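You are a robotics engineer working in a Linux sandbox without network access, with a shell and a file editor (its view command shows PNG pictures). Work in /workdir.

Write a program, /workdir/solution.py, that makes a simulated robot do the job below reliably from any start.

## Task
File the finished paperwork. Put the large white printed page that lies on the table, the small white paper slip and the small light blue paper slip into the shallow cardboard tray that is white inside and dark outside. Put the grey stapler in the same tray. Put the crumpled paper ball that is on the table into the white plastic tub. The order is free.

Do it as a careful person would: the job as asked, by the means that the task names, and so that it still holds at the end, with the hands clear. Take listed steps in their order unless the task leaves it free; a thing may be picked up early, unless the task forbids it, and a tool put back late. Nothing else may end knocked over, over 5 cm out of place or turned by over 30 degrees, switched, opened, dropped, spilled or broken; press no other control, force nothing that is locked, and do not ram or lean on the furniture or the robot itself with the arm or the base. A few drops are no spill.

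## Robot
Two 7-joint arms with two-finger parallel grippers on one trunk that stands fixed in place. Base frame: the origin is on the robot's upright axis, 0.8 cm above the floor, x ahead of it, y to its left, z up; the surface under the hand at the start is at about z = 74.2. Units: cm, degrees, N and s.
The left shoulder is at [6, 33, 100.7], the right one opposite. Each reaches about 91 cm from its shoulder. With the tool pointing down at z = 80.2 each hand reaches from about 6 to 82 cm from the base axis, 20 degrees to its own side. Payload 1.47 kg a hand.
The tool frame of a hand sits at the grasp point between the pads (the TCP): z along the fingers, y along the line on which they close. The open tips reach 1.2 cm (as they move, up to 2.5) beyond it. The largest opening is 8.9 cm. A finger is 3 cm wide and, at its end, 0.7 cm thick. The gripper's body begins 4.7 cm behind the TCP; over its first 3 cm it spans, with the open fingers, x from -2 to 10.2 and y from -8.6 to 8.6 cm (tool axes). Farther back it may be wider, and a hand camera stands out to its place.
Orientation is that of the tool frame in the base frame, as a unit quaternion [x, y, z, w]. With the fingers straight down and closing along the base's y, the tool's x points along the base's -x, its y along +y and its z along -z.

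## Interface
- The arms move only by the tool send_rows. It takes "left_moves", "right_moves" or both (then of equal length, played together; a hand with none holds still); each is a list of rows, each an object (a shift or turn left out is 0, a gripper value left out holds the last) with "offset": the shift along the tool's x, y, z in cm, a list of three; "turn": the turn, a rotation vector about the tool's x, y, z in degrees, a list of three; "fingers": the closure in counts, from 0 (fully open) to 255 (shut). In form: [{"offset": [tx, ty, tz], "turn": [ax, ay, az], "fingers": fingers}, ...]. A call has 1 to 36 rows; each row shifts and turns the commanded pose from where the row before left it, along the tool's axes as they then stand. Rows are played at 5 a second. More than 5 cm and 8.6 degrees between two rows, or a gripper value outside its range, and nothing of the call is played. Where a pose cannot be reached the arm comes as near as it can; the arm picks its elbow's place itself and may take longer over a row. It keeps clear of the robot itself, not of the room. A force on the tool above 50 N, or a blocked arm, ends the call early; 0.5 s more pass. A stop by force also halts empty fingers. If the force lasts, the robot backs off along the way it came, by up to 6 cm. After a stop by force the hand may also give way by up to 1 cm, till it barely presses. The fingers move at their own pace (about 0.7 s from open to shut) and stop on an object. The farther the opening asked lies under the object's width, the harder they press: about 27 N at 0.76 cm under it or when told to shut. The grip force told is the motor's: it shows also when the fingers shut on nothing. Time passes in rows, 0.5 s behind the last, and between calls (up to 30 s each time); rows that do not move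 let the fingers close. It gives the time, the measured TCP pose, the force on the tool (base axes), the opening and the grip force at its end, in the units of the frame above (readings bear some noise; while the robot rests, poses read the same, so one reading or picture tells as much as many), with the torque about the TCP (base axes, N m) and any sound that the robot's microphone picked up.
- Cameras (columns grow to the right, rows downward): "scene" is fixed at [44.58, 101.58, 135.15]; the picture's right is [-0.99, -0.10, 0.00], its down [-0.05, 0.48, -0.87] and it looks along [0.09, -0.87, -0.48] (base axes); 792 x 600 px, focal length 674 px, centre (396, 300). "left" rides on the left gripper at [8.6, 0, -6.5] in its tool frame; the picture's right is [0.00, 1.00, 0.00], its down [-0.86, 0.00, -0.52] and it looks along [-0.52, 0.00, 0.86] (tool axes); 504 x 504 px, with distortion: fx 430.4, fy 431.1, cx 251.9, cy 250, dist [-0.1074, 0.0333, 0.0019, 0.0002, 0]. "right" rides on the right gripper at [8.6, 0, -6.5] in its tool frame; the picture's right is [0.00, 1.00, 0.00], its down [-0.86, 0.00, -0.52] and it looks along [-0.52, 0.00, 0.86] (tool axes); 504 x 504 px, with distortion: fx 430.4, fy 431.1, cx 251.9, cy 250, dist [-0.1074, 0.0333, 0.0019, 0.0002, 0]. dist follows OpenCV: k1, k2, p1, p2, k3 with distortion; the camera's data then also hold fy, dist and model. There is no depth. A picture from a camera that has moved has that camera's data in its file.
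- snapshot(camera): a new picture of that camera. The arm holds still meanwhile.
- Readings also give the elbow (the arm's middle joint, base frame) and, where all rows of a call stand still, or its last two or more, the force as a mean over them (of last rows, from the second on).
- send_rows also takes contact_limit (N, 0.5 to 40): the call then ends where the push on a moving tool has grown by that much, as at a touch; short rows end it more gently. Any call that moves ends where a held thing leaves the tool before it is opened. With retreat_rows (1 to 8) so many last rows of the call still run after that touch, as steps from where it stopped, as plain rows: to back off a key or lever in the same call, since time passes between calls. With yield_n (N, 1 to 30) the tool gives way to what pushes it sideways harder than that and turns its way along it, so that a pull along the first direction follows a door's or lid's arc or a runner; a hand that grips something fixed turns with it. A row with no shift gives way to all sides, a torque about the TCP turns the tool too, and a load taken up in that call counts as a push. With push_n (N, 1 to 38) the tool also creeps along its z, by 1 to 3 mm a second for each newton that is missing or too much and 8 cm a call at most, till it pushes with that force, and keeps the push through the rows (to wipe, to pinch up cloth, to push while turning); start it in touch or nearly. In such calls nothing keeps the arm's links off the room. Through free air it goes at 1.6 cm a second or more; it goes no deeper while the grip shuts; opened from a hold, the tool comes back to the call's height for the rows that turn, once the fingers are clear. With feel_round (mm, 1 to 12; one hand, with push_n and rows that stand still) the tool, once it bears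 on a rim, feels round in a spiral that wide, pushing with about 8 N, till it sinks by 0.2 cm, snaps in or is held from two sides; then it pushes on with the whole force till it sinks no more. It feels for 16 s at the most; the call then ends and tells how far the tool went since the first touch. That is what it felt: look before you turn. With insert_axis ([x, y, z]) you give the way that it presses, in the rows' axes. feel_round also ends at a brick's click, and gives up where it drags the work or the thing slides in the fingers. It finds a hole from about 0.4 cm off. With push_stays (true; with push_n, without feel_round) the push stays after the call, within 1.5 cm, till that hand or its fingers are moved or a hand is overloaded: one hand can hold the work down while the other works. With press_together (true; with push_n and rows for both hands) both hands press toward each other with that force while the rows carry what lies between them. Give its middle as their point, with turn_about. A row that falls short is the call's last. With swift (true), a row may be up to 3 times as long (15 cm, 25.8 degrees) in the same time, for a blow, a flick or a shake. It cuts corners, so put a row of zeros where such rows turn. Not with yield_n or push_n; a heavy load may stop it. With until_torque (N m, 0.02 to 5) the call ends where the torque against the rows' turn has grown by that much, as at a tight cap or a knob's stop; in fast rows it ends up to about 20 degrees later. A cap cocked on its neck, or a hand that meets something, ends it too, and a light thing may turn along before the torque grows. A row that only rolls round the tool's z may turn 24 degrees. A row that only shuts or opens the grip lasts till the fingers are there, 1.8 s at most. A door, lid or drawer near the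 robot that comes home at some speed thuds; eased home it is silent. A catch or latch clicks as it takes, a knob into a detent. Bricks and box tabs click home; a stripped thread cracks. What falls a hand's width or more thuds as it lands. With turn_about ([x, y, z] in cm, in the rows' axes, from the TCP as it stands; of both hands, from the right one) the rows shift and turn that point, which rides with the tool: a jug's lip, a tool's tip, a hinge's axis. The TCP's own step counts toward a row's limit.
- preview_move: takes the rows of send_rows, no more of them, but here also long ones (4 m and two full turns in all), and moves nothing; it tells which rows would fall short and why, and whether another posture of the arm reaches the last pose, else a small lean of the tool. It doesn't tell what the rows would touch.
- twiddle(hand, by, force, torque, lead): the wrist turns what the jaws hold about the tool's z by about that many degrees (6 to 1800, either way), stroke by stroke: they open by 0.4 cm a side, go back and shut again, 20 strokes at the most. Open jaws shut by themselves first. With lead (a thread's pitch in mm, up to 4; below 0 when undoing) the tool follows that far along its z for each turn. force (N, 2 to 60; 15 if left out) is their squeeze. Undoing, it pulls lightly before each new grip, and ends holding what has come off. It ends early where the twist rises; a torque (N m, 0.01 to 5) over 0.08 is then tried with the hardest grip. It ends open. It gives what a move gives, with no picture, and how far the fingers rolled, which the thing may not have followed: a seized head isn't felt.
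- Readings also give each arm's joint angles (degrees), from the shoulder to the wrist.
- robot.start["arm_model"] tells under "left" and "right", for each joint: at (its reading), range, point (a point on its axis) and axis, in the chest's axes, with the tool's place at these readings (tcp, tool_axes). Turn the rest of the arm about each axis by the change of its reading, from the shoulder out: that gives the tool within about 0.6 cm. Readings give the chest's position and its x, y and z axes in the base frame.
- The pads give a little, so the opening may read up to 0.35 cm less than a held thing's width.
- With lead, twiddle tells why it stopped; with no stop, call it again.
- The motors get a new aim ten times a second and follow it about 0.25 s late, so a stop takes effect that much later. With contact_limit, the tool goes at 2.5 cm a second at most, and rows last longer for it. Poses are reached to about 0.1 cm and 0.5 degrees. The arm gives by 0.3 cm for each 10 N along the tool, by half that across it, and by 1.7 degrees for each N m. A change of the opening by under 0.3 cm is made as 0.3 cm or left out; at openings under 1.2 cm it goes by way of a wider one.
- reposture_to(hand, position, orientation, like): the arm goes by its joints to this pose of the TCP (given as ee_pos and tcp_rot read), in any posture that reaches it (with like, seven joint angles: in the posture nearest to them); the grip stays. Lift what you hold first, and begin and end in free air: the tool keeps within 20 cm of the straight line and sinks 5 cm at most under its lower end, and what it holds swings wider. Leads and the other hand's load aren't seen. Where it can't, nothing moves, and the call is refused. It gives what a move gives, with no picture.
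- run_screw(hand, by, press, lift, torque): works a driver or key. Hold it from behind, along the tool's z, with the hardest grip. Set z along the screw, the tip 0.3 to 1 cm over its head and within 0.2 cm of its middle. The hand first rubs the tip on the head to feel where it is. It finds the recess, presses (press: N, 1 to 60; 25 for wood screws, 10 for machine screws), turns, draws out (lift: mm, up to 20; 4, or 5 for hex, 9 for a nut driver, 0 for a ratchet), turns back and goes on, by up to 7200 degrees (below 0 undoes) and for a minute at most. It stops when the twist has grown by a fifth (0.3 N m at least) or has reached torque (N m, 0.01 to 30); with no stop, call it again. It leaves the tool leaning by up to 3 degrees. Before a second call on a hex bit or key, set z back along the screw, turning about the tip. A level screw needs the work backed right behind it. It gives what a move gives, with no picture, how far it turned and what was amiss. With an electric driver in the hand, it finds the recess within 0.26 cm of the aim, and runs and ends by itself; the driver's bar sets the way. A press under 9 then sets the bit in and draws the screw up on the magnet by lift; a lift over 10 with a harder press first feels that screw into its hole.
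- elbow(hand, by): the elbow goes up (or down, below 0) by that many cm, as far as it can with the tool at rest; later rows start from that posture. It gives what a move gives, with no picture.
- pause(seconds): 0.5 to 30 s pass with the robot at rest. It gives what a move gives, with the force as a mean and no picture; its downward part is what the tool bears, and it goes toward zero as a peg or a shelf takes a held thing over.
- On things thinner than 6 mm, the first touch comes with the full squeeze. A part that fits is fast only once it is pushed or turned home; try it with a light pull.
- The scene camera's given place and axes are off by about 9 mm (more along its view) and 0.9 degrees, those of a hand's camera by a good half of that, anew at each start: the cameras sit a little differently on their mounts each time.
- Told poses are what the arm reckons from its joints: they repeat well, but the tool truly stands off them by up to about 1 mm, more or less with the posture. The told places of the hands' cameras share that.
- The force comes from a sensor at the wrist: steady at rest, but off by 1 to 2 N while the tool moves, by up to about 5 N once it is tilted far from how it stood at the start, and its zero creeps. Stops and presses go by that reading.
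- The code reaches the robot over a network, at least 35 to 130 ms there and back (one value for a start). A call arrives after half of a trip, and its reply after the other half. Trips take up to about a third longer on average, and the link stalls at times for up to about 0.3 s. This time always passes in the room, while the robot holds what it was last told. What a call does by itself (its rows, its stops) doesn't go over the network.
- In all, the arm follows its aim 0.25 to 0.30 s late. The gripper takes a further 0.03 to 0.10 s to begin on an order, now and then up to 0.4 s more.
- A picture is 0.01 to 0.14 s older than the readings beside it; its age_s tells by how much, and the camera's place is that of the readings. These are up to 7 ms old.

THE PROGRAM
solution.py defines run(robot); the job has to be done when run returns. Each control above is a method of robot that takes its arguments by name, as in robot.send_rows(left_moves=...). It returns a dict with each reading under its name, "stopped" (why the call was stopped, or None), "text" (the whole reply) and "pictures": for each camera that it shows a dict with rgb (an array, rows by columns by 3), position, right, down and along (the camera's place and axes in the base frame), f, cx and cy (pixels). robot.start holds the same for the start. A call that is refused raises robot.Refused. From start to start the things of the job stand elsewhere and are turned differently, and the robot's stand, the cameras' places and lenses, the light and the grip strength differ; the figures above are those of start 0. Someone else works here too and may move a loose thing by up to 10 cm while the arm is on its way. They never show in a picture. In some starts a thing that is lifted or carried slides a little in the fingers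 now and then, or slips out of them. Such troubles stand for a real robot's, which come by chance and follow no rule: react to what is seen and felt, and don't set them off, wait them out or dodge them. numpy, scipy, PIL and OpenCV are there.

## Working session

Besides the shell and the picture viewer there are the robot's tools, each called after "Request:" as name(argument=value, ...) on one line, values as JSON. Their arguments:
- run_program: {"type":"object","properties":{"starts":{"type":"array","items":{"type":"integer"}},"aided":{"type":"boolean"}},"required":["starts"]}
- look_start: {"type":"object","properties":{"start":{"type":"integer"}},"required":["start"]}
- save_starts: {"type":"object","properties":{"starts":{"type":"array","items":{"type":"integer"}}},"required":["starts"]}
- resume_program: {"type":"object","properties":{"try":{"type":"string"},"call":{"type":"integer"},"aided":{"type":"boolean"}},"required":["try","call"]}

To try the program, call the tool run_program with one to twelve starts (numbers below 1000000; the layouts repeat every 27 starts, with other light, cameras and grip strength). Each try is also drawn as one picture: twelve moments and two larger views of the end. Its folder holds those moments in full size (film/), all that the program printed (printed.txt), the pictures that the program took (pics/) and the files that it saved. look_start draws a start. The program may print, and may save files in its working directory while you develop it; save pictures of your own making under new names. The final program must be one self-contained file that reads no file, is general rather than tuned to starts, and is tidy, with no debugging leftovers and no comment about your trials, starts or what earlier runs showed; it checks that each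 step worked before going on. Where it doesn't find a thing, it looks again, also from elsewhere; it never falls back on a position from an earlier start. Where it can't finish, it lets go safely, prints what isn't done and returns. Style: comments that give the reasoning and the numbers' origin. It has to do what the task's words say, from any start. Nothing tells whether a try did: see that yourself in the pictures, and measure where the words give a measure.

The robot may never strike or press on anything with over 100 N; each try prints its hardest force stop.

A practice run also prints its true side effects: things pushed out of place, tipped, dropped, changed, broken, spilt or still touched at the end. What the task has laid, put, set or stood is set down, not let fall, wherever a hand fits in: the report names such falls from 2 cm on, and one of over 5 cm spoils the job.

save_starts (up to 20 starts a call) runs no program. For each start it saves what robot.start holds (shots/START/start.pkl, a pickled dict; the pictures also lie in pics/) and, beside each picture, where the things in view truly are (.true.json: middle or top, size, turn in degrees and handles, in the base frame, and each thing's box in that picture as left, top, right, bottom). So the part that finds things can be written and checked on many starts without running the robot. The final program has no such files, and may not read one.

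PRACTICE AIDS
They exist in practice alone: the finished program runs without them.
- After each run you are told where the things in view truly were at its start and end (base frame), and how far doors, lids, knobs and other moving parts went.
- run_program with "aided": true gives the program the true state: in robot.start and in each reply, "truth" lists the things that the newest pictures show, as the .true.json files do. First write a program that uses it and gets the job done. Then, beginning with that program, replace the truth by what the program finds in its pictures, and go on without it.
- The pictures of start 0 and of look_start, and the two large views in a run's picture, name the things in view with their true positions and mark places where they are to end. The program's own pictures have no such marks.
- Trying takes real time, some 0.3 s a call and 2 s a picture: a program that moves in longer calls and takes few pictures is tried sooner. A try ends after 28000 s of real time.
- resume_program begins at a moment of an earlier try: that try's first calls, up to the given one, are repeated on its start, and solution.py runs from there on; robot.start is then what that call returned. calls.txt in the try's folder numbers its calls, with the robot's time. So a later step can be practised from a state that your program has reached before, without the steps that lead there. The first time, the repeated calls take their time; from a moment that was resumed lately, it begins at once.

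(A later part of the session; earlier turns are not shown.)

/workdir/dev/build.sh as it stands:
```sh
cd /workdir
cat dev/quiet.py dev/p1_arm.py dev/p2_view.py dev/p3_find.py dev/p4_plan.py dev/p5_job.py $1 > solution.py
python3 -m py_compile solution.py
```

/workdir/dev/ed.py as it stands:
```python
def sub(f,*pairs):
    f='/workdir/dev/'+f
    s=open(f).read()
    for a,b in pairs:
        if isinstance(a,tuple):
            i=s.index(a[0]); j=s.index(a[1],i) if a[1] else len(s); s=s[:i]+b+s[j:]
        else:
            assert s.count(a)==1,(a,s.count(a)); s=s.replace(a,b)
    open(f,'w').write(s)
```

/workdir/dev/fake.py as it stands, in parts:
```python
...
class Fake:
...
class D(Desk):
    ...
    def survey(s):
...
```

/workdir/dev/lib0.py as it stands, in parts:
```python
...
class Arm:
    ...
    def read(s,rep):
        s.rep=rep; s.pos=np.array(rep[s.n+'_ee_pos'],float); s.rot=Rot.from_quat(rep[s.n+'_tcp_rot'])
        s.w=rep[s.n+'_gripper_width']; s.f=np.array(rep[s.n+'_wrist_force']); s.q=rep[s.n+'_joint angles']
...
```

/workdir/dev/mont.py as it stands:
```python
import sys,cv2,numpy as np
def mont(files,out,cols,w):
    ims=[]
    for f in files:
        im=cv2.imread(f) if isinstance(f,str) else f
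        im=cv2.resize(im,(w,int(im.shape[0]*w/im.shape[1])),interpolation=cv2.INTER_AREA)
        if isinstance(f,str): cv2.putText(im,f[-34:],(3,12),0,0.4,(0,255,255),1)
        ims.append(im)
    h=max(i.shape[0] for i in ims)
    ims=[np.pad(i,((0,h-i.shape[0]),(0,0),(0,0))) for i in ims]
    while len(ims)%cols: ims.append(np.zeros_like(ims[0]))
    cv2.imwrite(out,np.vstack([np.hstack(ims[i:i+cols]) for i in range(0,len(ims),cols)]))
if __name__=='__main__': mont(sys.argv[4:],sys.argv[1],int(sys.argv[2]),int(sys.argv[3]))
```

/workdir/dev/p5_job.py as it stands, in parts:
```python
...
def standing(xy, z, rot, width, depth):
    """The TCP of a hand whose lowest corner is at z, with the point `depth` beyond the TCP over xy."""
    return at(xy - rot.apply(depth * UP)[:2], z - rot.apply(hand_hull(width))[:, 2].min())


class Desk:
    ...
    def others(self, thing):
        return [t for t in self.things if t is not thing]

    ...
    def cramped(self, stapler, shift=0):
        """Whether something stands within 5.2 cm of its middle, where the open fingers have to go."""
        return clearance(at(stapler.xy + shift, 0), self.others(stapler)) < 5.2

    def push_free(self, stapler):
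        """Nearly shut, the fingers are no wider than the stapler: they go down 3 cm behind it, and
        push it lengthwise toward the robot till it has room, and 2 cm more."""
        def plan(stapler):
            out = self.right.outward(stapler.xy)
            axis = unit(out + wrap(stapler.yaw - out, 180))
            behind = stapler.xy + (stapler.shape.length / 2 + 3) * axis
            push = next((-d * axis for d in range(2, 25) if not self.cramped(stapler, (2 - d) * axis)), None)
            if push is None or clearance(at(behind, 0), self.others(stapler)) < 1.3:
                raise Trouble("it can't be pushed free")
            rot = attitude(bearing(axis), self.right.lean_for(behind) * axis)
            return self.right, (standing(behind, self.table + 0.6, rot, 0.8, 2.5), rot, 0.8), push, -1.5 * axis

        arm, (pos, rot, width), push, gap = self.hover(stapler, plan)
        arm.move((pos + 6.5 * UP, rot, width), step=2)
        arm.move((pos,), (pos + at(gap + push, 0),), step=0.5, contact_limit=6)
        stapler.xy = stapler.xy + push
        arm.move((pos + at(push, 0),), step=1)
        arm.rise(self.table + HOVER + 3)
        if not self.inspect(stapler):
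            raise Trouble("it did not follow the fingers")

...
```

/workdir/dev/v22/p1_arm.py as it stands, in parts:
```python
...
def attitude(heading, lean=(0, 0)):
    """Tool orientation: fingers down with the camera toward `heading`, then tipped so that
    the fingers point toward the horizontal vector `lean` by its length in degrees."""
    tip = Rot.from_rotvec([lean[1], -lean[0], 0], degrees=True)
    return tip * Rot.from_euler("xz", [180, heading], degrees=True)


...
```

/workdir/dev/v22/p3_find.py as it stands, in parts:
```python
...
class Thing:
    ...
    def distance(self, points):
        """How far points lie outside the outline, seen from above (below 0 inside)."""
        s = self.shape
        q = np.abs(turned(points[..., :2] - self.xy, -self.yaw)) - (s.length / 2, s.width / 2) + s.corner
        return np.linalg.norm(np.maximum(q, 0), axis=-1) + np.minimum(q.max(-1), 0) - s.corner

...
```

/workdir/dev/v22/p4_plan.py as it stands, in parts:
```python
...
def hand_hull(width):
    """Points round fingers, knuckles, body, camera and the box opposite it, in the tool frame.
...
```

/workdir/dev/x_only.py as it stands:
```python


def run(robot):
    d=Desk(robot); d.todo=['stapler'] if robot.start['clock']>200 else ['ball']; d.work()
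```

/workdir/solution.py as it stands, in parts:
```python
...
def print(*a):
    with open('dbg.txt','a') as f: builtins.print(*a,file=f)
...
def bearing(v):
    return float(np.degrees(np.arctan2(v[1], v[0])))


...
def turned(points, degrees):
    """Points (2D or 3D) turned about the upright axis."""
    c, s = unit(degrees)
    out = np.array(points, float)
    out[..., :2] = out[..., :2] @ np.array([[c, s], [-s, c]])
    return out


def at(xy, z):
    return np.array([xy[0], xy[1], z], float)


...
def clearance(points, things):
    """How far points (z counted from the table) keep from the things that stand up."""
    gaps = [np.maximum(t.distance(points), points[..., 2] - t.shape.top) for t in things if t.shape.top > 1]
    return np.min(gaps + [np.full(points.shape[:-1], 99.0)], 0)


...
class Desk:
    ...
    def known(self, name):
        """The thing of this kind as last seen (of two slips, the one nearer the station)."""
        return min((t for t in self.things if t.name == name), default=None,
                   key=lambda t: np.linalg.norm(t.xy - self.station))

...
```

```bash
cd /workdir; cat dev/p2_view.py dev/p3_find.py; cat dev/final.sh dev/fake.py
```

```text
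# --------------------------------------------------------------------------- pictures

# The corners of the area that the hands can reach.
DESK = np.array([[15.0, -95.0], [98.0, 62.0]])


class View:
    """A picture of a hand camera. `mount` is that camera's correction (shift in cm and turn in
    degrees, in its own axes); all its pictures share the array, so one calibration serves all.
    `stand` is the arm that took it, and its pose."""

    def __init__(self, picture, mount, stand=None):
        self.picture, self.mount, self.stand = picture, mount, stand
        self.rgb = np.asarray(picture["rgb"], np.float32)
        # In the logarithm, an edge is as strong in shadow as in light.
        self.light = np.log(self.rgb.mean(2) + 10)
        self.lens = np.array([[picture["f"], 0, picture["cx"]], [0, picture["fy"], picture["cy"]], [0, 0, 1]])
        self.dist = np.array(picture["dist"], float)
        self.clear = np.zeros(self.light.shape, np.float32)
        # The outline leaves out the lower corners, which the open fingers hide.
        free = [(2, 2), (501, 2), (501, 325), (400, 315), (375, 345), (385, 501), (119, 501), (129, 345),
                (104, 315), (2, 325)]
        cv2.fillPoly(self.clear, [np.array(free)], 1)

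    def pose(self):
        axes = np.column_stack([self.picture[k] for k in ("right", "down", "along")])
        return (self.picture["position"] + axes @ self.mount[:3],
                axes @ cv2.Rodrigues(np.radians(self.mount[3:]))[0])

    def project(self, points):
        """The pixels of points. The distortion is capped, or points far outside would fold back in."""
        origin, axes = self.pose()
        p = (points - origin) @ axes
        x, y = (p[..., i] / np.maximum(p[..., 2], 0.01) for i in (0, 1))
        k1, k2, p1, p2, k3 = self.dist
        r = np.minimum(x * x + y * y, 1.5)
        gain = 1 + r * (k1 + r * (k2 + r * k3)) + 2 * np.clip(p1 * y + p2 * x, -0.1, 0.1)
        return np.stack([x * gain + p2 * r, y * gain + p1 * r], -1) @ self.lens[:2, :2] + self.lens[:2, 2]

    def ground(self, pixels, z):
        """Where the rays of these pixels meet the level z."""
        origin, axes = self.pose()
        flat = cv2.undistortPoints(pixels.reshape(-1, 1, 2), self.lens, self.dist)[:, 0]
        rays = flat @ axes[:, :2].T + axes[:, 2]
        return (origin + rays * (z - origin[2]) / rays[:, 2:])[:, :2]

    def sample(self, points, *layers):
        """The layers' values at a 2D array of points."""
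        pixels = np.clip(self.project(points), -9, 999).astype(np.float32)
        return [cv2.remap(layer, pixels, None, cv2.INTER_LINEAR, borderMode=cv2.BORDER_REPLICATE)
                for layer in layers]


def level_grid(low, high, z, cell):
    x, y = np.meshgrid(np.arange(low[0], high[0], cell), np.arange(low[1], high[1], cell), indexing="ij")
    return np.stack([x, y, np.full_like(x, z)], -1)


def calibrate(views, mounts, z):
    """Corrects the mounts so that print and wood grain lie at the same place in all pictures.
    Returns the table's height, of which z is a guess."""
    # A cell is about one pixel of a survey picture. Patches of 4 cm are sought within 2.8 cm,
    # which covers the errors of the mounts and of the guess.
    cell, half, play = 0.14, 14, 20
    grid = level_grid(*DESK, z, cell)
    maps = []
    for view in views:
        light, clear = view.sample(grid, view.light, view.clear)
        grain = cv2.GaussianBlur(light, (0, 0), 1.0) - cv2.GaussianBlur(light, (0, 0), 4.0)
        maps.append((view, grain, cv2.erode(np.uint8(clear), np.ones((2 * half + 9,) * 2), borderValue=0)))
    pairs = []
    for (a, grain_a, clear_a), (b, grain_b, clear_b) in combinations(maps, 2):
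        corners = cv2.goodFeaturesToTrack(grain_a, 60, 0.002, 22, mask=clear_a & clear_b, blockSize=9)
        padded, found = np.pad(grain_b, half + play), []
        for j, i in [] if corners is None else corners[:, 0].astype(int):
            size = 2 * (half + play) + 1
            fit = cv2.matchTemplate(padded[i:i + size, j:j + size],
                                    grain_a[i - half:i + half + 1, j - half:j + half + 1], cv2.TM_CCOEFF_NORMED)
            u, v = np.unravel_index(fit.argmax(), fit.shape)
            # A match has to be the only good one; along a line or the grain there are many.
            near = np.argwhere(fit > fit.max() - 0.08)
            if fit.max() > 0.7 and np.abs(near - (u, v)).max() < 5 and 0 < min(u, v) and max(u, v) < 2 * play:
                peak = (u + summit(fit[u - 1:u + 2, v]), v + summit(fit[u, v - 1:v + 2]))
                found.append((grid[i, j], grid[i, j] + at(np.subtract(peak, play) * cell, 0)))
        if len(found) > 3:
            found = np.array(found)
            pairs.append((a, a.project(found[:, 0]), b, b.project(found[:, 1])))

    def error(v, tolerance):
        for k, mount in enumerate(mounts):
            mount[:] = v[6 * k:6 * k + 6]
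        gaps = np.vstack([a.ground(pa, v[-1]) - b.ground(pb, v[-1]) for a, pa, b, pb in pairs] + [np.zeros(2)])
        # Saturated, so that matches on things above the table don't count. The mounts are
        # known to about 0.5 cm and 0.5 degrees.
        gaps /= np.hypot(tolerance, np.linalg.norm(gaps, axis=1, keepdims=True))
        return np.r_[gaps.ravel(), v[:-1] / 0.5, (v[-1] - z) / 2]

    v = np.r_[np.concatenate(mounts), z]
    for tolerance in (1.0, 0.4, 0.15, 0.08):
        v = least_squares(error, v, args=(tolerance,), max_nfev=15).x
    error(v, 1.0)
    calibrate.dbg = (len(pairs), np.linalg.norm(np.vstack([a.ground(pa, v[-1]) - b.ground(pb, v[-1]) for a, pa, b, pb in pairs]),axis=1))  #DBG
    return v[-1]


def summit(three):
    """The peak of a parabola through three values, counted from the middle one."""
    a, b, c = three
    return 0.5 * (a - c) / np.minimum(a - 2 * b + c, -1e-6)


# --------------------------------------------------------------------------- finding things

# The things are lighter than the table, and from above each outline is a rounded rectangle.
#   length, width, corner: that rectangle, as measured in rectified pictures
#   height, top: how high the outline and the thing's highest point lie over the table
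#   rough: how far the real outline may stray from the rectangle
#   blue: the range of log(blue / red) of its face; it allows for the bluish light and the cameras'
#         colour casts, and keeps out the yellow pad and the ink pad, which are as large as a slip
#   sure: the share of the outline that has to show; small ones are more easily matched by chance
Shape = namedtuple("Shape", "length width corner height top rough blue sure")
SHAPES = {
    "tray": Shape(41.0, 25.0, 0, 4.6, 4.9, 0.55, (0.0, 0.8), 0.52),
    "tub": Shape(27.0, 17.0, 3.8, 10.0, 10.0, 0.25, (-0.15, 0.6), 0.55),
    "page": Shape(35.6, 21.6, 0, 0.05, 0.3, 0.3, (0.0, 0.7), 0.55),
    "slip": Shape(10.5, 7.4, 0, 0.05, 0.1, 0.2, (-0.12, 0.9), 0.62),
    "stapler": Shape(11.1, 2.6, 0, 4.5, 5.4, 0.3, (0.05, 0.7), 0.76),
    "ball": Shape(4.7, 4.7, 2.35, 2.1, 4.6, 0.55, (-0.05, 0.6), 0.68),
}


class Thing:
    """A thing at a place; yaw is the direction of its long side, view the picture that showed it."""

    def __init__(self, name, xy, yaw, score=0.0, view=None):
        self.name, self.shape, self.large = name, SHAPES[name], SHAPES[name].length > 20
        self.xy, self.yaw, self.score, self.view = np.array(xy, float), float(yaw), score, view

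    def outline(self, count):
        """Evenly spaced points of the outline, and their outward normals."""
        s = self.shape
        normals = unit(np.arange(4)[:, None] * 90 + np.linspace(0, 90, 10)).reshape(2, -1).T
        corners = np.repeat([[1, 1], [-1, 1], [-1, -1], [1, -1]], 10, 0)
        ring = np.hstack([corners * (np.array([s.length, s.width]) / 2 - s.corner) + s.corner * normals, normals])
        ring = np.vstack([ring, ring[0]])
        run = np.r_[0, np.cumsum(np.linalg.norm(np.diff(ring[:, :2], axis=0), axis=1))]
        ring = np.column_stack([np.interp((np.arange(count) + 0.5) * run[-1] / count, run, c) for c in ring.T])
        return self.xy + turned(ring[:, :2], self.yaw), turned(ring[:, 2:], self.yaw)

    def distance(self, points):
        """How far points lie outside the outline, seen from above (below 0 inside)."""
        s = self.shape
        q = np.abs(turned(points[..., :2] - self.xy, -self.yaw)) - (s.length / 2, s.width / 2) + s.corner
        return np.linalg.norm(np.maximum(q, 0), axis=-1) + np.minimum(q.max(-1), 0) - s.corner

    def mismatch(self, other):
        """The widest gap between the two outlines."""
        return np.abs(self.distance(other.outline(16)[0])).max()

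    def face(self, z, inset):
        """A grid of points over the thing."""
        half = np.array([self.shape.length, self.shape.width]) / 2 - inset
        return turned(level_grid(-half, half, z, 0.12), self.yaw) + at(self.xy, 0)


def guesses(view, name, table):
    """Rough places of a thing: where many of its outline's points lie on edges that face their way.
    The yaws are tried so densely that a corner is one cell off at most."""
    shape, cell = SHAPES[name], 0.3
    z = table + shape.height
    desk = level_grid(DESK[0] - 5, DESK[1], z, 2.0)
    seen = desk[view.sample(desk, view.clear)[0] > 0.5]
    if len(seen) < 20:
        return []
    grid = level_grid(seen.min(0) - 1, seen.max(0) + 1, z, cell)
    light, clear = view.sample(grid, cv2.GaussianBlur(view.light, (0, 0), 1.2), view.clear)
    slope = np.array(np.gradient(cv2.GaussianBlur(light, (0, 0), 0.7)))
    slope /= np.hypot(np.hypot(*slope), 0.06)
    radius = np.hypot(shape.length, shape.width) / 2
    pad = int(radius / cell) + 2
    # What is out of sight counts for a little, so that half-seen things are guessed too.
    edges = [np.pad(np.where(clear > 0.5, np.maximum(-np.tensordot(unit(a), slope, 1), 0) ** 4, 0.25),
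                    pad, constant_values=0.25).astype(np.float32) for a in range(0, 360, 15)]
    best, yaws = np.zeros(light.shape), np.zeros(light.shape)
    for yaw in [0] if shape.length == shape.width else np.arange(0, 180, 36 / radius):
        points, normals = Thing(name, (0, 0), yaw).outline(40)
        score = sum(edges[round(bearing(n) / 15) % 24][i:i + light.shape[0], j:j + light.shape[1]]
                    for (i, j), n in zip(np.round(points / cell).astype(int) + pad, normals)) / 40
        yaws[score > best] = yaw
        best = np.maximum(best, score)
    peaks = np.argwhere((best == ndimage.maximum_filter(best, 9)) & (best > 0.33))
    peaks = sorted(map(tuple, peaks), key=lambda p: -best[p])[:8]
    return [Thing(name, grid[p][:2], yaws[p]) for p in peaks]


def trace(view, thing, table):
    """Fits a guess to the edges near it. Its score is the share of the outline that is
    confirmed by a step from light to dark."""
    shape, across = thing.shape, np.linspace(-0.9, 0.9, 37)   # probes across the outline, 0.05 cm apart
    for reach in (0.7, 0.4, 0.3):
        points, normals = thing.outline(96)
        probes = points[:, None] + across[:, None] * normals[:, None]
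        probes = np.dstack([probes, np.full(probes.shape[:2], table + shape.height)])
        light, clear = view.sample(probes, view.light, view.clear)
        fall = -ndimage.gaussian_filter1d(light, 1.5, axis=1, order=1)
        k = np.clip((fall * np.exp(-(across / (reach + shape.rough)) ** 2)).argmax(1), 6, 30)
        rows = np.arange(len(k))
        offset = across[k] + 0.05 * np.clip(summit([fall[rows, k + d] for d in (-1, 0, 1)]), -1, 1)
        # The darkest spot outside counts: against the table's sheen, the tray shows just a dark line.
        step = (np.mean([light[rows, k - d] for d in range(3, 7)], 0)
                - np.min([light[rows, k + d] for d in range(1, 7)], 0))
        weight = np.clip((step - 0.1) / 0.35, 0, 1) * (clear[rows, k] > 0.5)
        moves = np.column_stack([normals, np.sum(turned(points - thing.xy, 90) * normals, 1) * np.pi / 180])
        fix = np.zeros(3)
        for _ in range(5):
            w = weight / (1 + (2 * (offset - moves @ fix) / shape.rough) ** 2)
            fix = np.linalg.solve(moves.T * w @ moves + 1e-3 * np.eye(3), moves.T * w @ offset)
        # The four sides count alike, or any light bar would pass for the stapler.
        sides = np.array([round((bearing(n) - thing.yaw) / 90) % 4 for n in normals])
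        score = np.mean(ndimage.mean(weight * (np.abs(offset - moves @ fix) < shape.rough), sides, range(4)))
        thing = Thing(thing.name, thing.xy + fix[:2], thing.yaw + fix[2], score, view)
    return thing


def spot(view, name, table):
    """All that looks like this kind of thing in one picture, the likeliest first."""
    found, z = [], table + SHAPES[name].height
    for thing in sorted((trace(view, g, table) for g in guesses(view, name, table)), key=lambda t: -t.score):
        if thing.score < 0.4 or any(other.distance(thing.xy) < 0 for other in found):
            continue
        rgb, clear = view.sample(thing.face(z, 0.7), view.rgb, view.clear)
        if clear.mean() > 0.3:
            red, _, blue = np.median(rgb[clear > 0.5], 0) + 1
            low, high = thing.shape.blue
            # Paper reads 70 and more, black plastic under 45; in deep shadow it is still twice as light as the table.
            points, normals = thing.outline(48)
            around, = view.sample(np.array([[at(p, z) for p in points + normals]]), view.rgb)
            light = np.percentile(rgb[clear > 0.5, 1], 90) > min(55, 2 * np.median(around[..., 1]))
            if light and low < np.log(blue / red) < high:
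                found.append(thing)
    return found


def changed_area(before, after, table):
    """How many square cm of a container's floor differ between two looks. Only thin dark marks
    count (print, creases, outlines), as the broad shadows of the arms come and go."""
    def marks(box):
        box = Thing(box.name, box.xy, after.yaw + wrap(box.yaw - after.yaw, 180), view=box.view)
        light, = box.view.sample(box.face(table + 0.4, 2.8), box.view.light)
        return cv2.morphologyEx(cv2.GaussianBlur(light, (0, 0), 0.8), cv2.MORPH_BLACKHAT, np.ones((11, 11)))

    # A mark may be 0.4 cm off, and 40 % stronger with the picture's sharpness.
    a, b, play = marks(before), marks(after), np.ones((7, 7))
    return np.sum(np.maximum(a - 1.4 * cv2.dilate(b, play), b - 1.4 * cv2.dilate(a, play)) > 0.04) * 0.12 ** 2


def floor_offset(tray, table):
    """From the middle of the tray's rim to that of its floor. One corner is torn open and shows as a
    dark notch; the two walls there sag outward, which shifts the rim by (0.9, 0.3) cm toward it."""
    def notch(sign, view=tray.view):
        probes = level_grid((-0.25, -0.25), (0.3, 0.3), table + tray.shape.height, 0.1)
        (corner, clear), (wall, _) = (view.sample(probes + at(tray.xy + sign * turned(p, tray.yaw), 0),
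                                                  view.light, view.clear) for p in ((20.1, -12.0), (19.3, -11.0)))
        return (wall.mean() - corner.mean()) * clear.min()

    return -np.clip((notch(1) - notch(-1)) / 0.25, -1, 1) * turned((0.9, -0.3), tray.yaw)


def table_edge(views, table, y):
    """The table's near edge, as its point at this y and the direction that leads onto the table:
    the longest straight line where the red of the wood begins (floor and seats are blue or black)."""
    cell = 0.15
    grid = level_grid((5, y - 40), (50, y + 60), table, cell)
    rise, count = np.zeros((2, *grid.shape[:2]))
    for view in views:
        red, clear = view.sample(grid, np.log(view.rgb[..., 0] + 10), view.clear)
        rise += clear * np.tanh(ndimage.gaussian_filter(red, (1, 2), order=(1, 0)) / 0.12)
        count += clear
    rise = np.float32(rise / np.maximum(count, 1))
    slopes = np.arange(-0.3, 0.3, 0.002)
    sums = np.array([cv2.warpAffine(rise, np.array([[1, 0, 0], [-m, 1, m * 40 / cell]]), rise.shape[::-1]).sum(1)
                     for m in slopes])
    m, i = np.unravel_index(sums[:, 1:-1].argmax(), sums[:, 1:-1].shape)
    table_edge.dbg = sums.max()*cell, np.sort(np.where(np.abs(np.arange(sums.shape[1])-i)>8,sums.max(0),0))[-1]*cell  #DBG
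    if sums.max() * cell < 40:   # of the metre that was searched
        raise Trouble("the table's edge was not found")
    return np.array([5 + (i + 1 + summit(sums[m, i:i + 3])) * cell, y]), bearing((1, -slopes[m]))
cd /workdir
cat dev/p1_arm.py dev/p2_view.py dev/p3_find.py dev/p4_plan.py dev/p5_job.py | grep -v '#DBG' > solution.py
python3 -m py_compile solution.py
# a crude stand-in for the robot: ideal motion, pictures drawn from a start's truth
import sys,time; sys.path.insert(0,'/workdir/dev')
import u,builtins
src=open('/workdir/solution.py').read(); exec(src[src.index('from collections'):])
class Fake:
    class Refused(Exception): pass
    def __init__(s,n):
        s.start=u.start(n); s.r={k:v for k,v in s.start.items() if k!='pictures'}; s.calls=0; s.rows=0
    def send_rows(s,left_moves=None,right_moves=None,**o):
        side='left' if left_moves else 'right'; p=np.array(s.r[side+'_ee_pos']); r=Rot.from_quat(s.r[side+'_tcp_rot']); s.calls+=1
        for row in left_moves or right_moves:
            assert np.linalg.norm(row['offset'])<=5 and np.linalg.norm(row['turn'])<=8.6
            p=p+r.apply(row['offset']); r=r*Rot.from_rotvec(row['turn'],degrees=True); s.rows+=1
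            if 'fingers' in row: s.r[side+'_gripper_width']=max(8.9*(1-row['fingers']/255),0) or 3
        s.r[side+'_ee_pos']=p; s.r[side+'_tcp_rot']=r.as_quat()
        a=getattr(s.desk,side); j=a.posture(p,r)
        if (j is None or j[5]<3 or j[3]<36) and np.linalg.norm(heading_and_lean(r)[1])<57: builtins.print('   HARD',side,sys._getframe(3).f_code.co_name,sys._getframe(3).f_lineno,p.round(),np.hstack(heading_and_lean(r)).round(),j if j is None else j.round())
        return s.r
    def reposture_to(s,**k): s.r[k['hand']+'_joint angles']=k['like']; return s.r
def floor_offset(t,z): return np.zeros(2)
def changed_area(*a): return 999
class D(Desk):
    def snap(s,a): return None
    def glance(s,t): return True
    def recognise(s,v,t): t.view=None; return True
    def survey(s):
        for side,*aim in SURVEY: s.use(getattr(s,side)).travel(*s.view_pose(*aim))
        T=u.truth(s.n%27); tr=T['cardboard tray floor']; t=T['first printed page']; c=np.array(t['own_corners']); yaw=bearing(c[0]-c[1]+c[3]-c[2]); P=np.array(t['centre'][:2])
        O=P-13.8*unit(yaw); s.inward=yaw; s.station=O+unit(yaw+90)*(-57-O[1]); s.table=t['centre'][2]
        f=lambda n:T[n]['centre'][:2]
        s.things=[Thing('tray',np.array(tr['top'][:2])+turned([-.4,-.85],tr['yaw']),tr['yaw']+90),Thing('tub',f('white tub'),T['white tub']['yaw']),Thing('page',P,yaw+90),Thing('slip',P+turned([3.7,26.1],yaw),yaw),Thing('slip',f('loose order slip'),yaw+91),Thing('ball',f('paper ball'),0),Thing('stapler',P+turned([11.1,-25.9],yaw),yaw)]
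        if s.seed>26:
            g=np.random.default_rng(s.seed); Q=g.uniform([32,-42],[50,-8]); dy=g.uniform(-9,9)-yaw
            for t in s.things: t.xy=Q+turned(t.xy-P,dy); t.yaw+=dy
            s.inward=yaw=yaw+dy; O=Q-13.8*unit(yaw); s.station=O+unit(yaw+90)*(-57-O[1]); s.info=(Q.round(),round(yaw))
if __name__=='__main__':
  if len(sys.argv)>2: print=lambda *a: str(a[0])[:3] in('Tro','Not') and builtins.print(*a)
  else: print=lambda *a: a[0]!='  ' and builtins.print(*a)
  for n in map(int,sys.argv[1:]):
    r=Fake(n%27); d=r.desk=D(r); d.n=d.seed=n; d.info=''; t=time.time()
    try: d.work()
    except Trouble as e: builtins.print('TROUBLE',e,d.todo)
    builtins.print(n,r.calls,r.rows,round(time.time()-t),*d.info)
```

```bash
cd /workdir; python3 dev/mont.py dev/m0.jpg 2 700 runs/025_start5054/pics/361_right.png runs/025_start5054/pics/363_right.png runs/025_start5054/pics/359_right.png runs/025_start5054/film/11_728s.png
```

```text
(no output)
```

View /workdir/dev/m0.jpg

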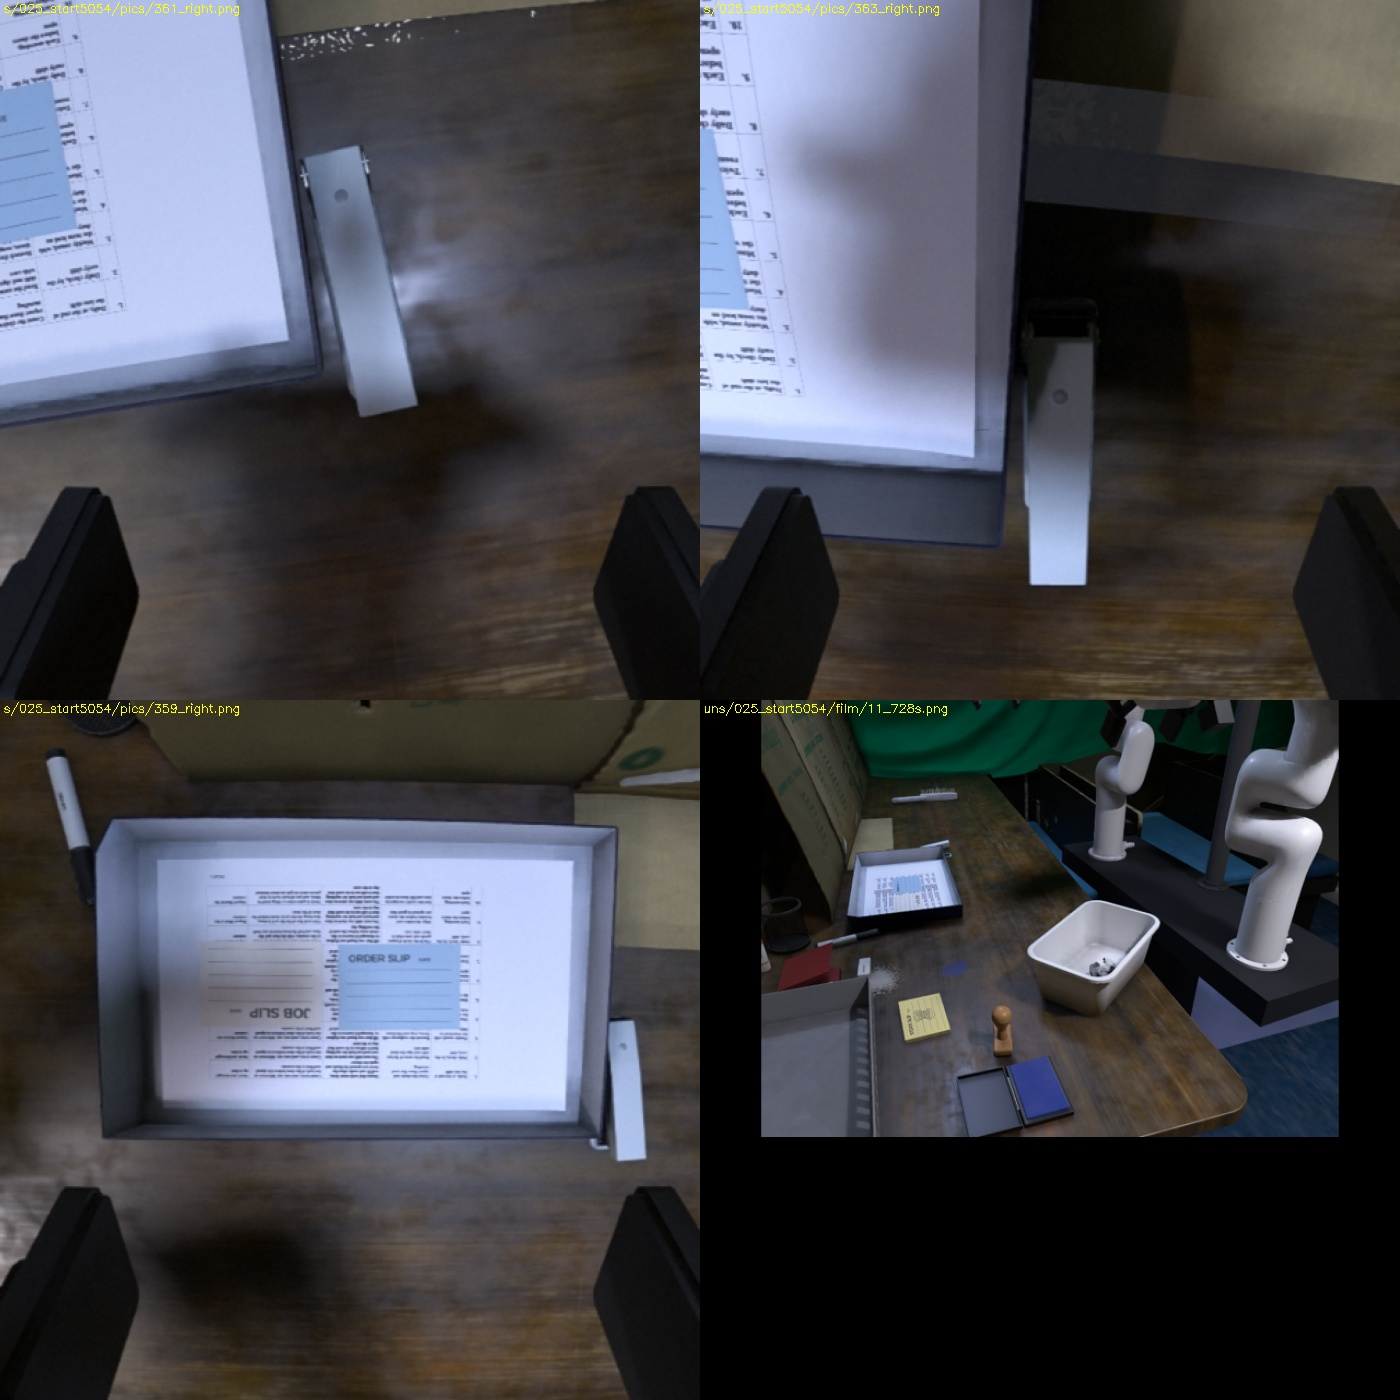

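```bash
cd /workdir/dev; cat > /tmp/e.py <<'X'
from ed import sub
sub('p5_job.py',
('''        """Nearly shut, the fingers are no wider than the stapler: they go down 3 cm behind it, and
        push it lengthwise toward the robot till it has room, and 2 cm more."""
''','''        """Nearly shut, the fingers need just 2.1 cm to each side: they go down 3 cm behind the stapler,
        off its middle if need be, and push it toward the robot till it has room, and 2 cm more."""
        def room(xy):
            return min(clearance(at(xy, 0), self.others(stapler)), 2.6)

'''),
('''            behind = stapler.xy + (stapler.shape.length / 2 + 3) * axis
''','''            behind = max((stapler.xy + turned([stapler.shape.length / 2 + 3, aside], bearing(axis))
                          for aside in (0, 0.6, -0.6, 1.2, -1.2)), key=room)
'''),
('''clearance(at(behind, 0), self.others(stapler)) < 1.3:''','''room(behind) < 2.1:'''))
X
python3 - <<E
import sys; sys.path.insert(0,'.'); exec(open('/tmp/e.py').read())
E
cd ..; sh dev/build.sh dev/x_only.py; grep -n "def push_free" -A 32 solution.py
```

```text
834:    def push_free(self, stapler):
835-        """Nearly shut, the fingers need just 2.1 cm to each side: they go down 3 cm behind the stapler,
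836-        off its middle if need be, and push it toward the robot till it has room, and 2 cm more."""
837-        def room(xy):
838-            return min(clearance(at(xy, 0), self.others(stapler)), 2.6)
839-
840-        def plan(stapler):
841-            out = self.right.outward(stapler.xy)
842-            axis = unit(out + wrap(stapler.yaw - out, 180))
843-            behind = max((stapler.xy + turned([stapler.shape.length / 2 + 3, aside], bearing(axis))
844-                          for aside in (0, 0.6, -0.6, 1.2, -1.2)), key=room)
845-            push = next((-d * axis for d in range(2, 25) if not self.cramped(stapler, (2 - d) * axis)), None)
846-            if push is None or room(behind) < 2.1:
847-                raise Trouble("it can't be pushed free")
848-            rot = attitude(bearing(axis), self.right.lean_for(behind) * axis)
849-            return self.right, (standing(behind, self.table + 0.6, rot, 0.8, 2.5), rot, 0.8), push, -1.5 * axis
850-
851-        arm, (pos, rot, width), push, gap = self.hover(stapler, plan)
852-        arm.move((pos + 6.5 * UP, rot, width), step=2)
853-        arm.move((pos,), (pos + at(gap + push, 0),), step=0.5, contact_limit=6)
854-        stapler.xy = stapler.xy + push
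855-        arm.move((pos + at(push, 0),), step=1)
856-        arm.rise(self.table + HOVER + 3)
857-        if not self.inspect(stapler):
858-            raise Trouble("it did not follow the fingers")
859-
860-    def take_stapler(self, stapler, place):
861-        """Returns the function that gives the waypoint for setting it down at a place, lengthwise
862-        from the table's edge. To stand level at a far place, it is taken with the hand leaning."""
863-        if self.cramped(stapler):
864-            self.push_free(stapler)
865-        tilt = self.right.lean_for(place)
866-        pos, rot = self.pick(stapler, self.right, (tilt, tilt + 15), STAPLER_LIFT)
```

Request:
resume_program(try="024_start5054", call=285)

```text
start 5054: the program ran to its end; ended at 725 s after 90 calls; force stops 0; side effects: none; picture: runs/028_start5054/film.png
truly, at the start (base frame, cm): first printed page middle [38.9, -26.8, 74.9], its own corners [[52.0, -10.6, 74.9], [30.6, -7.7, 74.9], [25.9, -43.0, 75.3], [47.3, -45.9, 75.1]], 100% lying open; cardboard tray top [71.8, -27.7, 75.2], turned 173.0 degrees; loose job slip middle [46.0, -1.5, 75.0], its own corners [[40.3, -4.3, 74.9], [50.7, -6.0, 74.9], [51.8, 1.4, 74.9], [41.4, 3.0, 75.0]], 100% lying open; loose order slip middle [72.6, 1.3, 75.0], its own corners [[69.4, 6.9, 74.9], [68.4, -3.5, 74.9], [75.7, -4.3, 74.9], [76.8, 6.2, 74.9]], 100% lying open; stapler middle [46.5, -53.9, 75.7], turned -97.0 degrees; paper ball middle [72.4, 13.6, 77.0], turned -119.0 degrees; white tub middle [43.6, 27.6, 79.9], turned -146.0 degrees
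truly, at the end (base frame, cm): first printed page middle [71.7, -27.7, 75.3], its own corners [[84.5, -11.3, 75.1], [63.0, -8.8, 75.1], [58.9, -44.1, 75.7], [80.4, -46.6, 75.6]], 100% lying open; cardboard tray top [71.8, -27.7, 75.2], turned 173.0 degrees; loose job slip middle [72.9, -18.8, 75.3], its own corners [[75.9, -24.5, 75.3], [77.2, -14.1, 75.2], [69.8, -13.2, 75.2], [68.5, -23.6, 75.3]], 100% lying open; loose order slip middle [71.3, -30.7, 75.4], its own corners [[68.1, -25.0, 75.3], [67.0, -35.5, 75.4], [74.4, -36.3, 75.4], [75.5, -25.8, 75.3]], 100% lying open; stapler middle [69.9, -40.6, 76.2], turned -97.0 degrees; paper ball middle [42.6, 29.3, 77.3], turned 175.0 degrees; white tub middle [43.6, 27.6, 79.9], turned -146.0 degrees
truly, parts that move: stapler arm turns from 0 (shut) to 5 (open) degrees: -0 at the start, -0 to -0 on the way, -0 at the end; staple magazine slides from 0 (shut) to 60 (open) mm: 0 at the start, 0 to 0 on the way, -0 at the end; staple carrier turns from 0 (shut) to 10 (open) degrees: -0 at the start, -0 to -0 on the way, -0 at the end
```

```bash
cd /workdir; sh dev/final.sh; wc -l solution.py; awk 'length>120{print FILENAME": "FNR}' solution.py; grep -n -i "dbg\|quiet\|truth\|open(" solution.py; python3 -m pyflakes solution.py 2>&1 | head; nproc; (for g in "0 1 2 3 4 5 6" "7 8 9 10 11 12 13" "14 15 16 17 18 19 20" "21 22 23 24 25 26"; do OMP_NUM_THREADS=1 timeout 560 python3 dev/fake.py $g > "/tmp/fake_${g%% *}.txt" 2>&1 & done; wait); cat /tmp/fake_0.txt /tmp/fake_7.txt /tmp/fake_14.txt /tmp/fake_21.txt
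```

```text
1111 solution.py
python3.13: No module named pyflakes
2
0 120 1331 7
1 120 1327 8
2 112 1208 8
3 120 1335 7
4 119 1306 7
5 117 1219 7
6 122 1397 6
7 119 1334 7
8 122 1415 8
9 120 1348 8
10 121 1376 8
11 119 1316 7
12 120 1349 7
13 123 1378 6
14 124 1418 7
15 120 1302 7
16 121 1383 8
17 120 1306 9
18 121 1302 7
19 122 1357 7
20 122 1377 5
21 120 1314 7
22 120 1327 7
23 112 1174 7
24 122 1363 7
25 113 1206 7
26 121 1328 8
```

```bash
cd /workdir; cat > /tmp/c.py <<'X'
import sys; sys.argv=['x']
__name__='m'
exec(open('/workdir/dev/fake.py').read())
for n in range(27):
    r=Fake(n); d=r.desk=D(r); d.n=d.seed=n; d.survey(); s=d.known('stapler')
    print(n, round(float(clearance(at(s.xy,0),d.others(s))),1), end='; ')
X
python3 /tmp/c.py; echo; python3 - <<'E'
import ast
src=open('/workdir/solution.py').read(); t=ast.parse(src)
names=[n.name for n in ast.walk(t) if isinstance(n,(ast.FunctionDef,ast.ClassDef))]
names+=[(a.asname or a.name) for n in ast.walk(t) if isinstance(n,(ast.Import,ast.ImportFrom)) for a in n.names]
names+=[x.id for n in t.body if isinstance(n,ast.Assign) for x in n.targets]
used={n.id for n in ast.walk(t) if isinstance(n,ast.Name) and isinstance(n.ctx,ast.Load)}|{n.attr for n in ast.walk(t) if isinstance(n,ast.Attribute)}
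print('unused',[n for n in names if n not in used])
E
```

```text
0 13.5; 1 13.7; 2 13.7; 3 13.7; 4 13.7; 5 13.6; 6 13.7; 7 13.6; 8 13.7; 9 13.7; 10 13.7; 11 13.7; 12 13.6; 13 13.6; 14 13.6; 15 8.1; 16 13.7; 17 13.6; 18 6.9; 19 13.6; 20 5.3; 21 13.6; 22 13.7; 23 13.7; 24 13.6; 25 13.5; 26 13.6; 
unused ['__init__', '__init__', '__init__', '__init__']
```

```bash
cd /workdir; cat > /tmp/c.py <<'X'
import sys; sys.argv=['x']
__name__='m'
exec(open('/workdir/dev/fake.py').read())
for n in (15,18,20):
    r=Fake(n); d=r.desk=D(r); d.n=d.seed=n; d.survey(); s=d.known('stapler')
    print(n, [(t.name,t.xy.round(1).tolist(),round(t.yaw),round(float(t.distance(s.xy)),1)) for t in d.things], d.station,d.inward)
    rot=attitude(s.yaw); pos=standing(s.xy,.3,rot,3,1.2)
    print('room',clearance(pos+rot.apply(hand_hull(6.5)),d.others(s)).min())
X
python3 /tmp/c.py; ls -d runs/*start20 runs/*start47 runs/*start236 runs/*start209 2>/dev/null; ls shots | head -40 | tr '\n' ' '; grep -h "survey\|seen stapler\|seen tray" runs/022_start236/dbg.txt
```

```text
15 [('tray', [62.9, -25.3], 83, 8.1), ('tub', [33.6, 32.6], 26, 73.2), ('page', [33.8, -24.7], 87, 8.1), ('slip', [38.6, 1.2], -3, 48.3), ('slip', [64.8, 6.4], 88, 55.1), ('ball', [51.1, 7.7], 0, 56.9), ('stapler', [43.7, -51.1], -3, -1.3)] [ 18.56410698 -56.96807076] -2.524165752774298
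room 2.5082458415138142
18 [('tray', [64.0, -22.8], 94, 6.9), ('tub', [35.4, 29.4], -158, 69.5), ('page', [37.4, -23.1], 89, 8.1), ('slip', [41.4, 3.0], -1, 48.3), ('slip', [67.4, 8.9], 90, 55.0), ('ball', [65.9, 20.8], 0, 69.8), ('stapler', [48.2, -49.1], -1, -1.3)] [ 23.20582654 -56.9977083 ] -0.6646544014232164
room 2.8650400668105735
20 [('tray', [64.8, -13.4], 93, 5.3), ('tub', [32.8, 36.4], 134, 63.9), ('page', [39.1, -14.7], 95, 8.1), ('slip', [40.7, 11.6], 5, 48.3), ('slip', [66.1, 20.0], 96, 55.1), ('ball', [59.5, 14.0], 0, 51.8), ('stapler', [52.2, -39.6], 5, -1.3)] [ 28.58394904 -56.87235475] 4.510511772355466
room 0.5248510103640477
runs/008_start47
runs/015_start209
runs/022_start236
0 1 10 11 12 13 14 15 16 17 18 19 2 20 21 22 23 24 25 26 3 4 5 5000 5001 5002 5003 5004 5005 5006 5007 5008 5009 5010 5011 5012 5013 5014 5015 5016 survey page [ 39.  -14.7] 94 1.00; tub [32.7 36.3] 135 0.94; stapler [ 52.1 -39.6] 9 1.00; slip [40.7 11.6] 3 1.00; slip [66.  20.1] 96 1.00; tray [ 65.2 -13.4] 93 0.81; ball [59.5 14.1] 0 0.99;
   seen tray 65.11 -13.53 92.6 0.88
   seen stapler 52.05 -39.66 5.2 0.96
   seen tray 65.09 -13.5 92.7 0.84
   seen stapler 52.01 -39.68 5.0 0.96
   seen tray 65.11 -13.47 92.7 0.85
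   seen stapler 52.02 -39.62 5.2 0.97
   seen tray 65.13 -13.47 92.7 0.85
   seen stapler 51.99 -39.67 5.2 0.97
   seen stapler 51.39 -39.69 5.0 0.77
   seen tray 65.12 -13.45 92.7 0.85
```

```bash
cd /workdir; sed -i 's/within 5.2 cm of its middle/within 5 cm of its middle/; s/self.others(stapler)) < 5.2/self.others(stapler)) < 5/' dev/p5_job.py; sh dev/final.sh; grep -n "def cramped" -A3 solution.py; mkdir -p dev/v29; cp dev/p[1-5]_*.py solution.py dev/v29/; md5sum solution.py
```

```text
820:    def cramped(self, stapler, shift=0):
821-        """Whether something stands within 5 cm of its middle, where the open fingers have to go."""
822-        return clearance(at(stapler.xy + shift, 0), self.others(stapler)) < 5
823-
e22a6200b57d54d3c7394a1fdcee488f  solution.py
```

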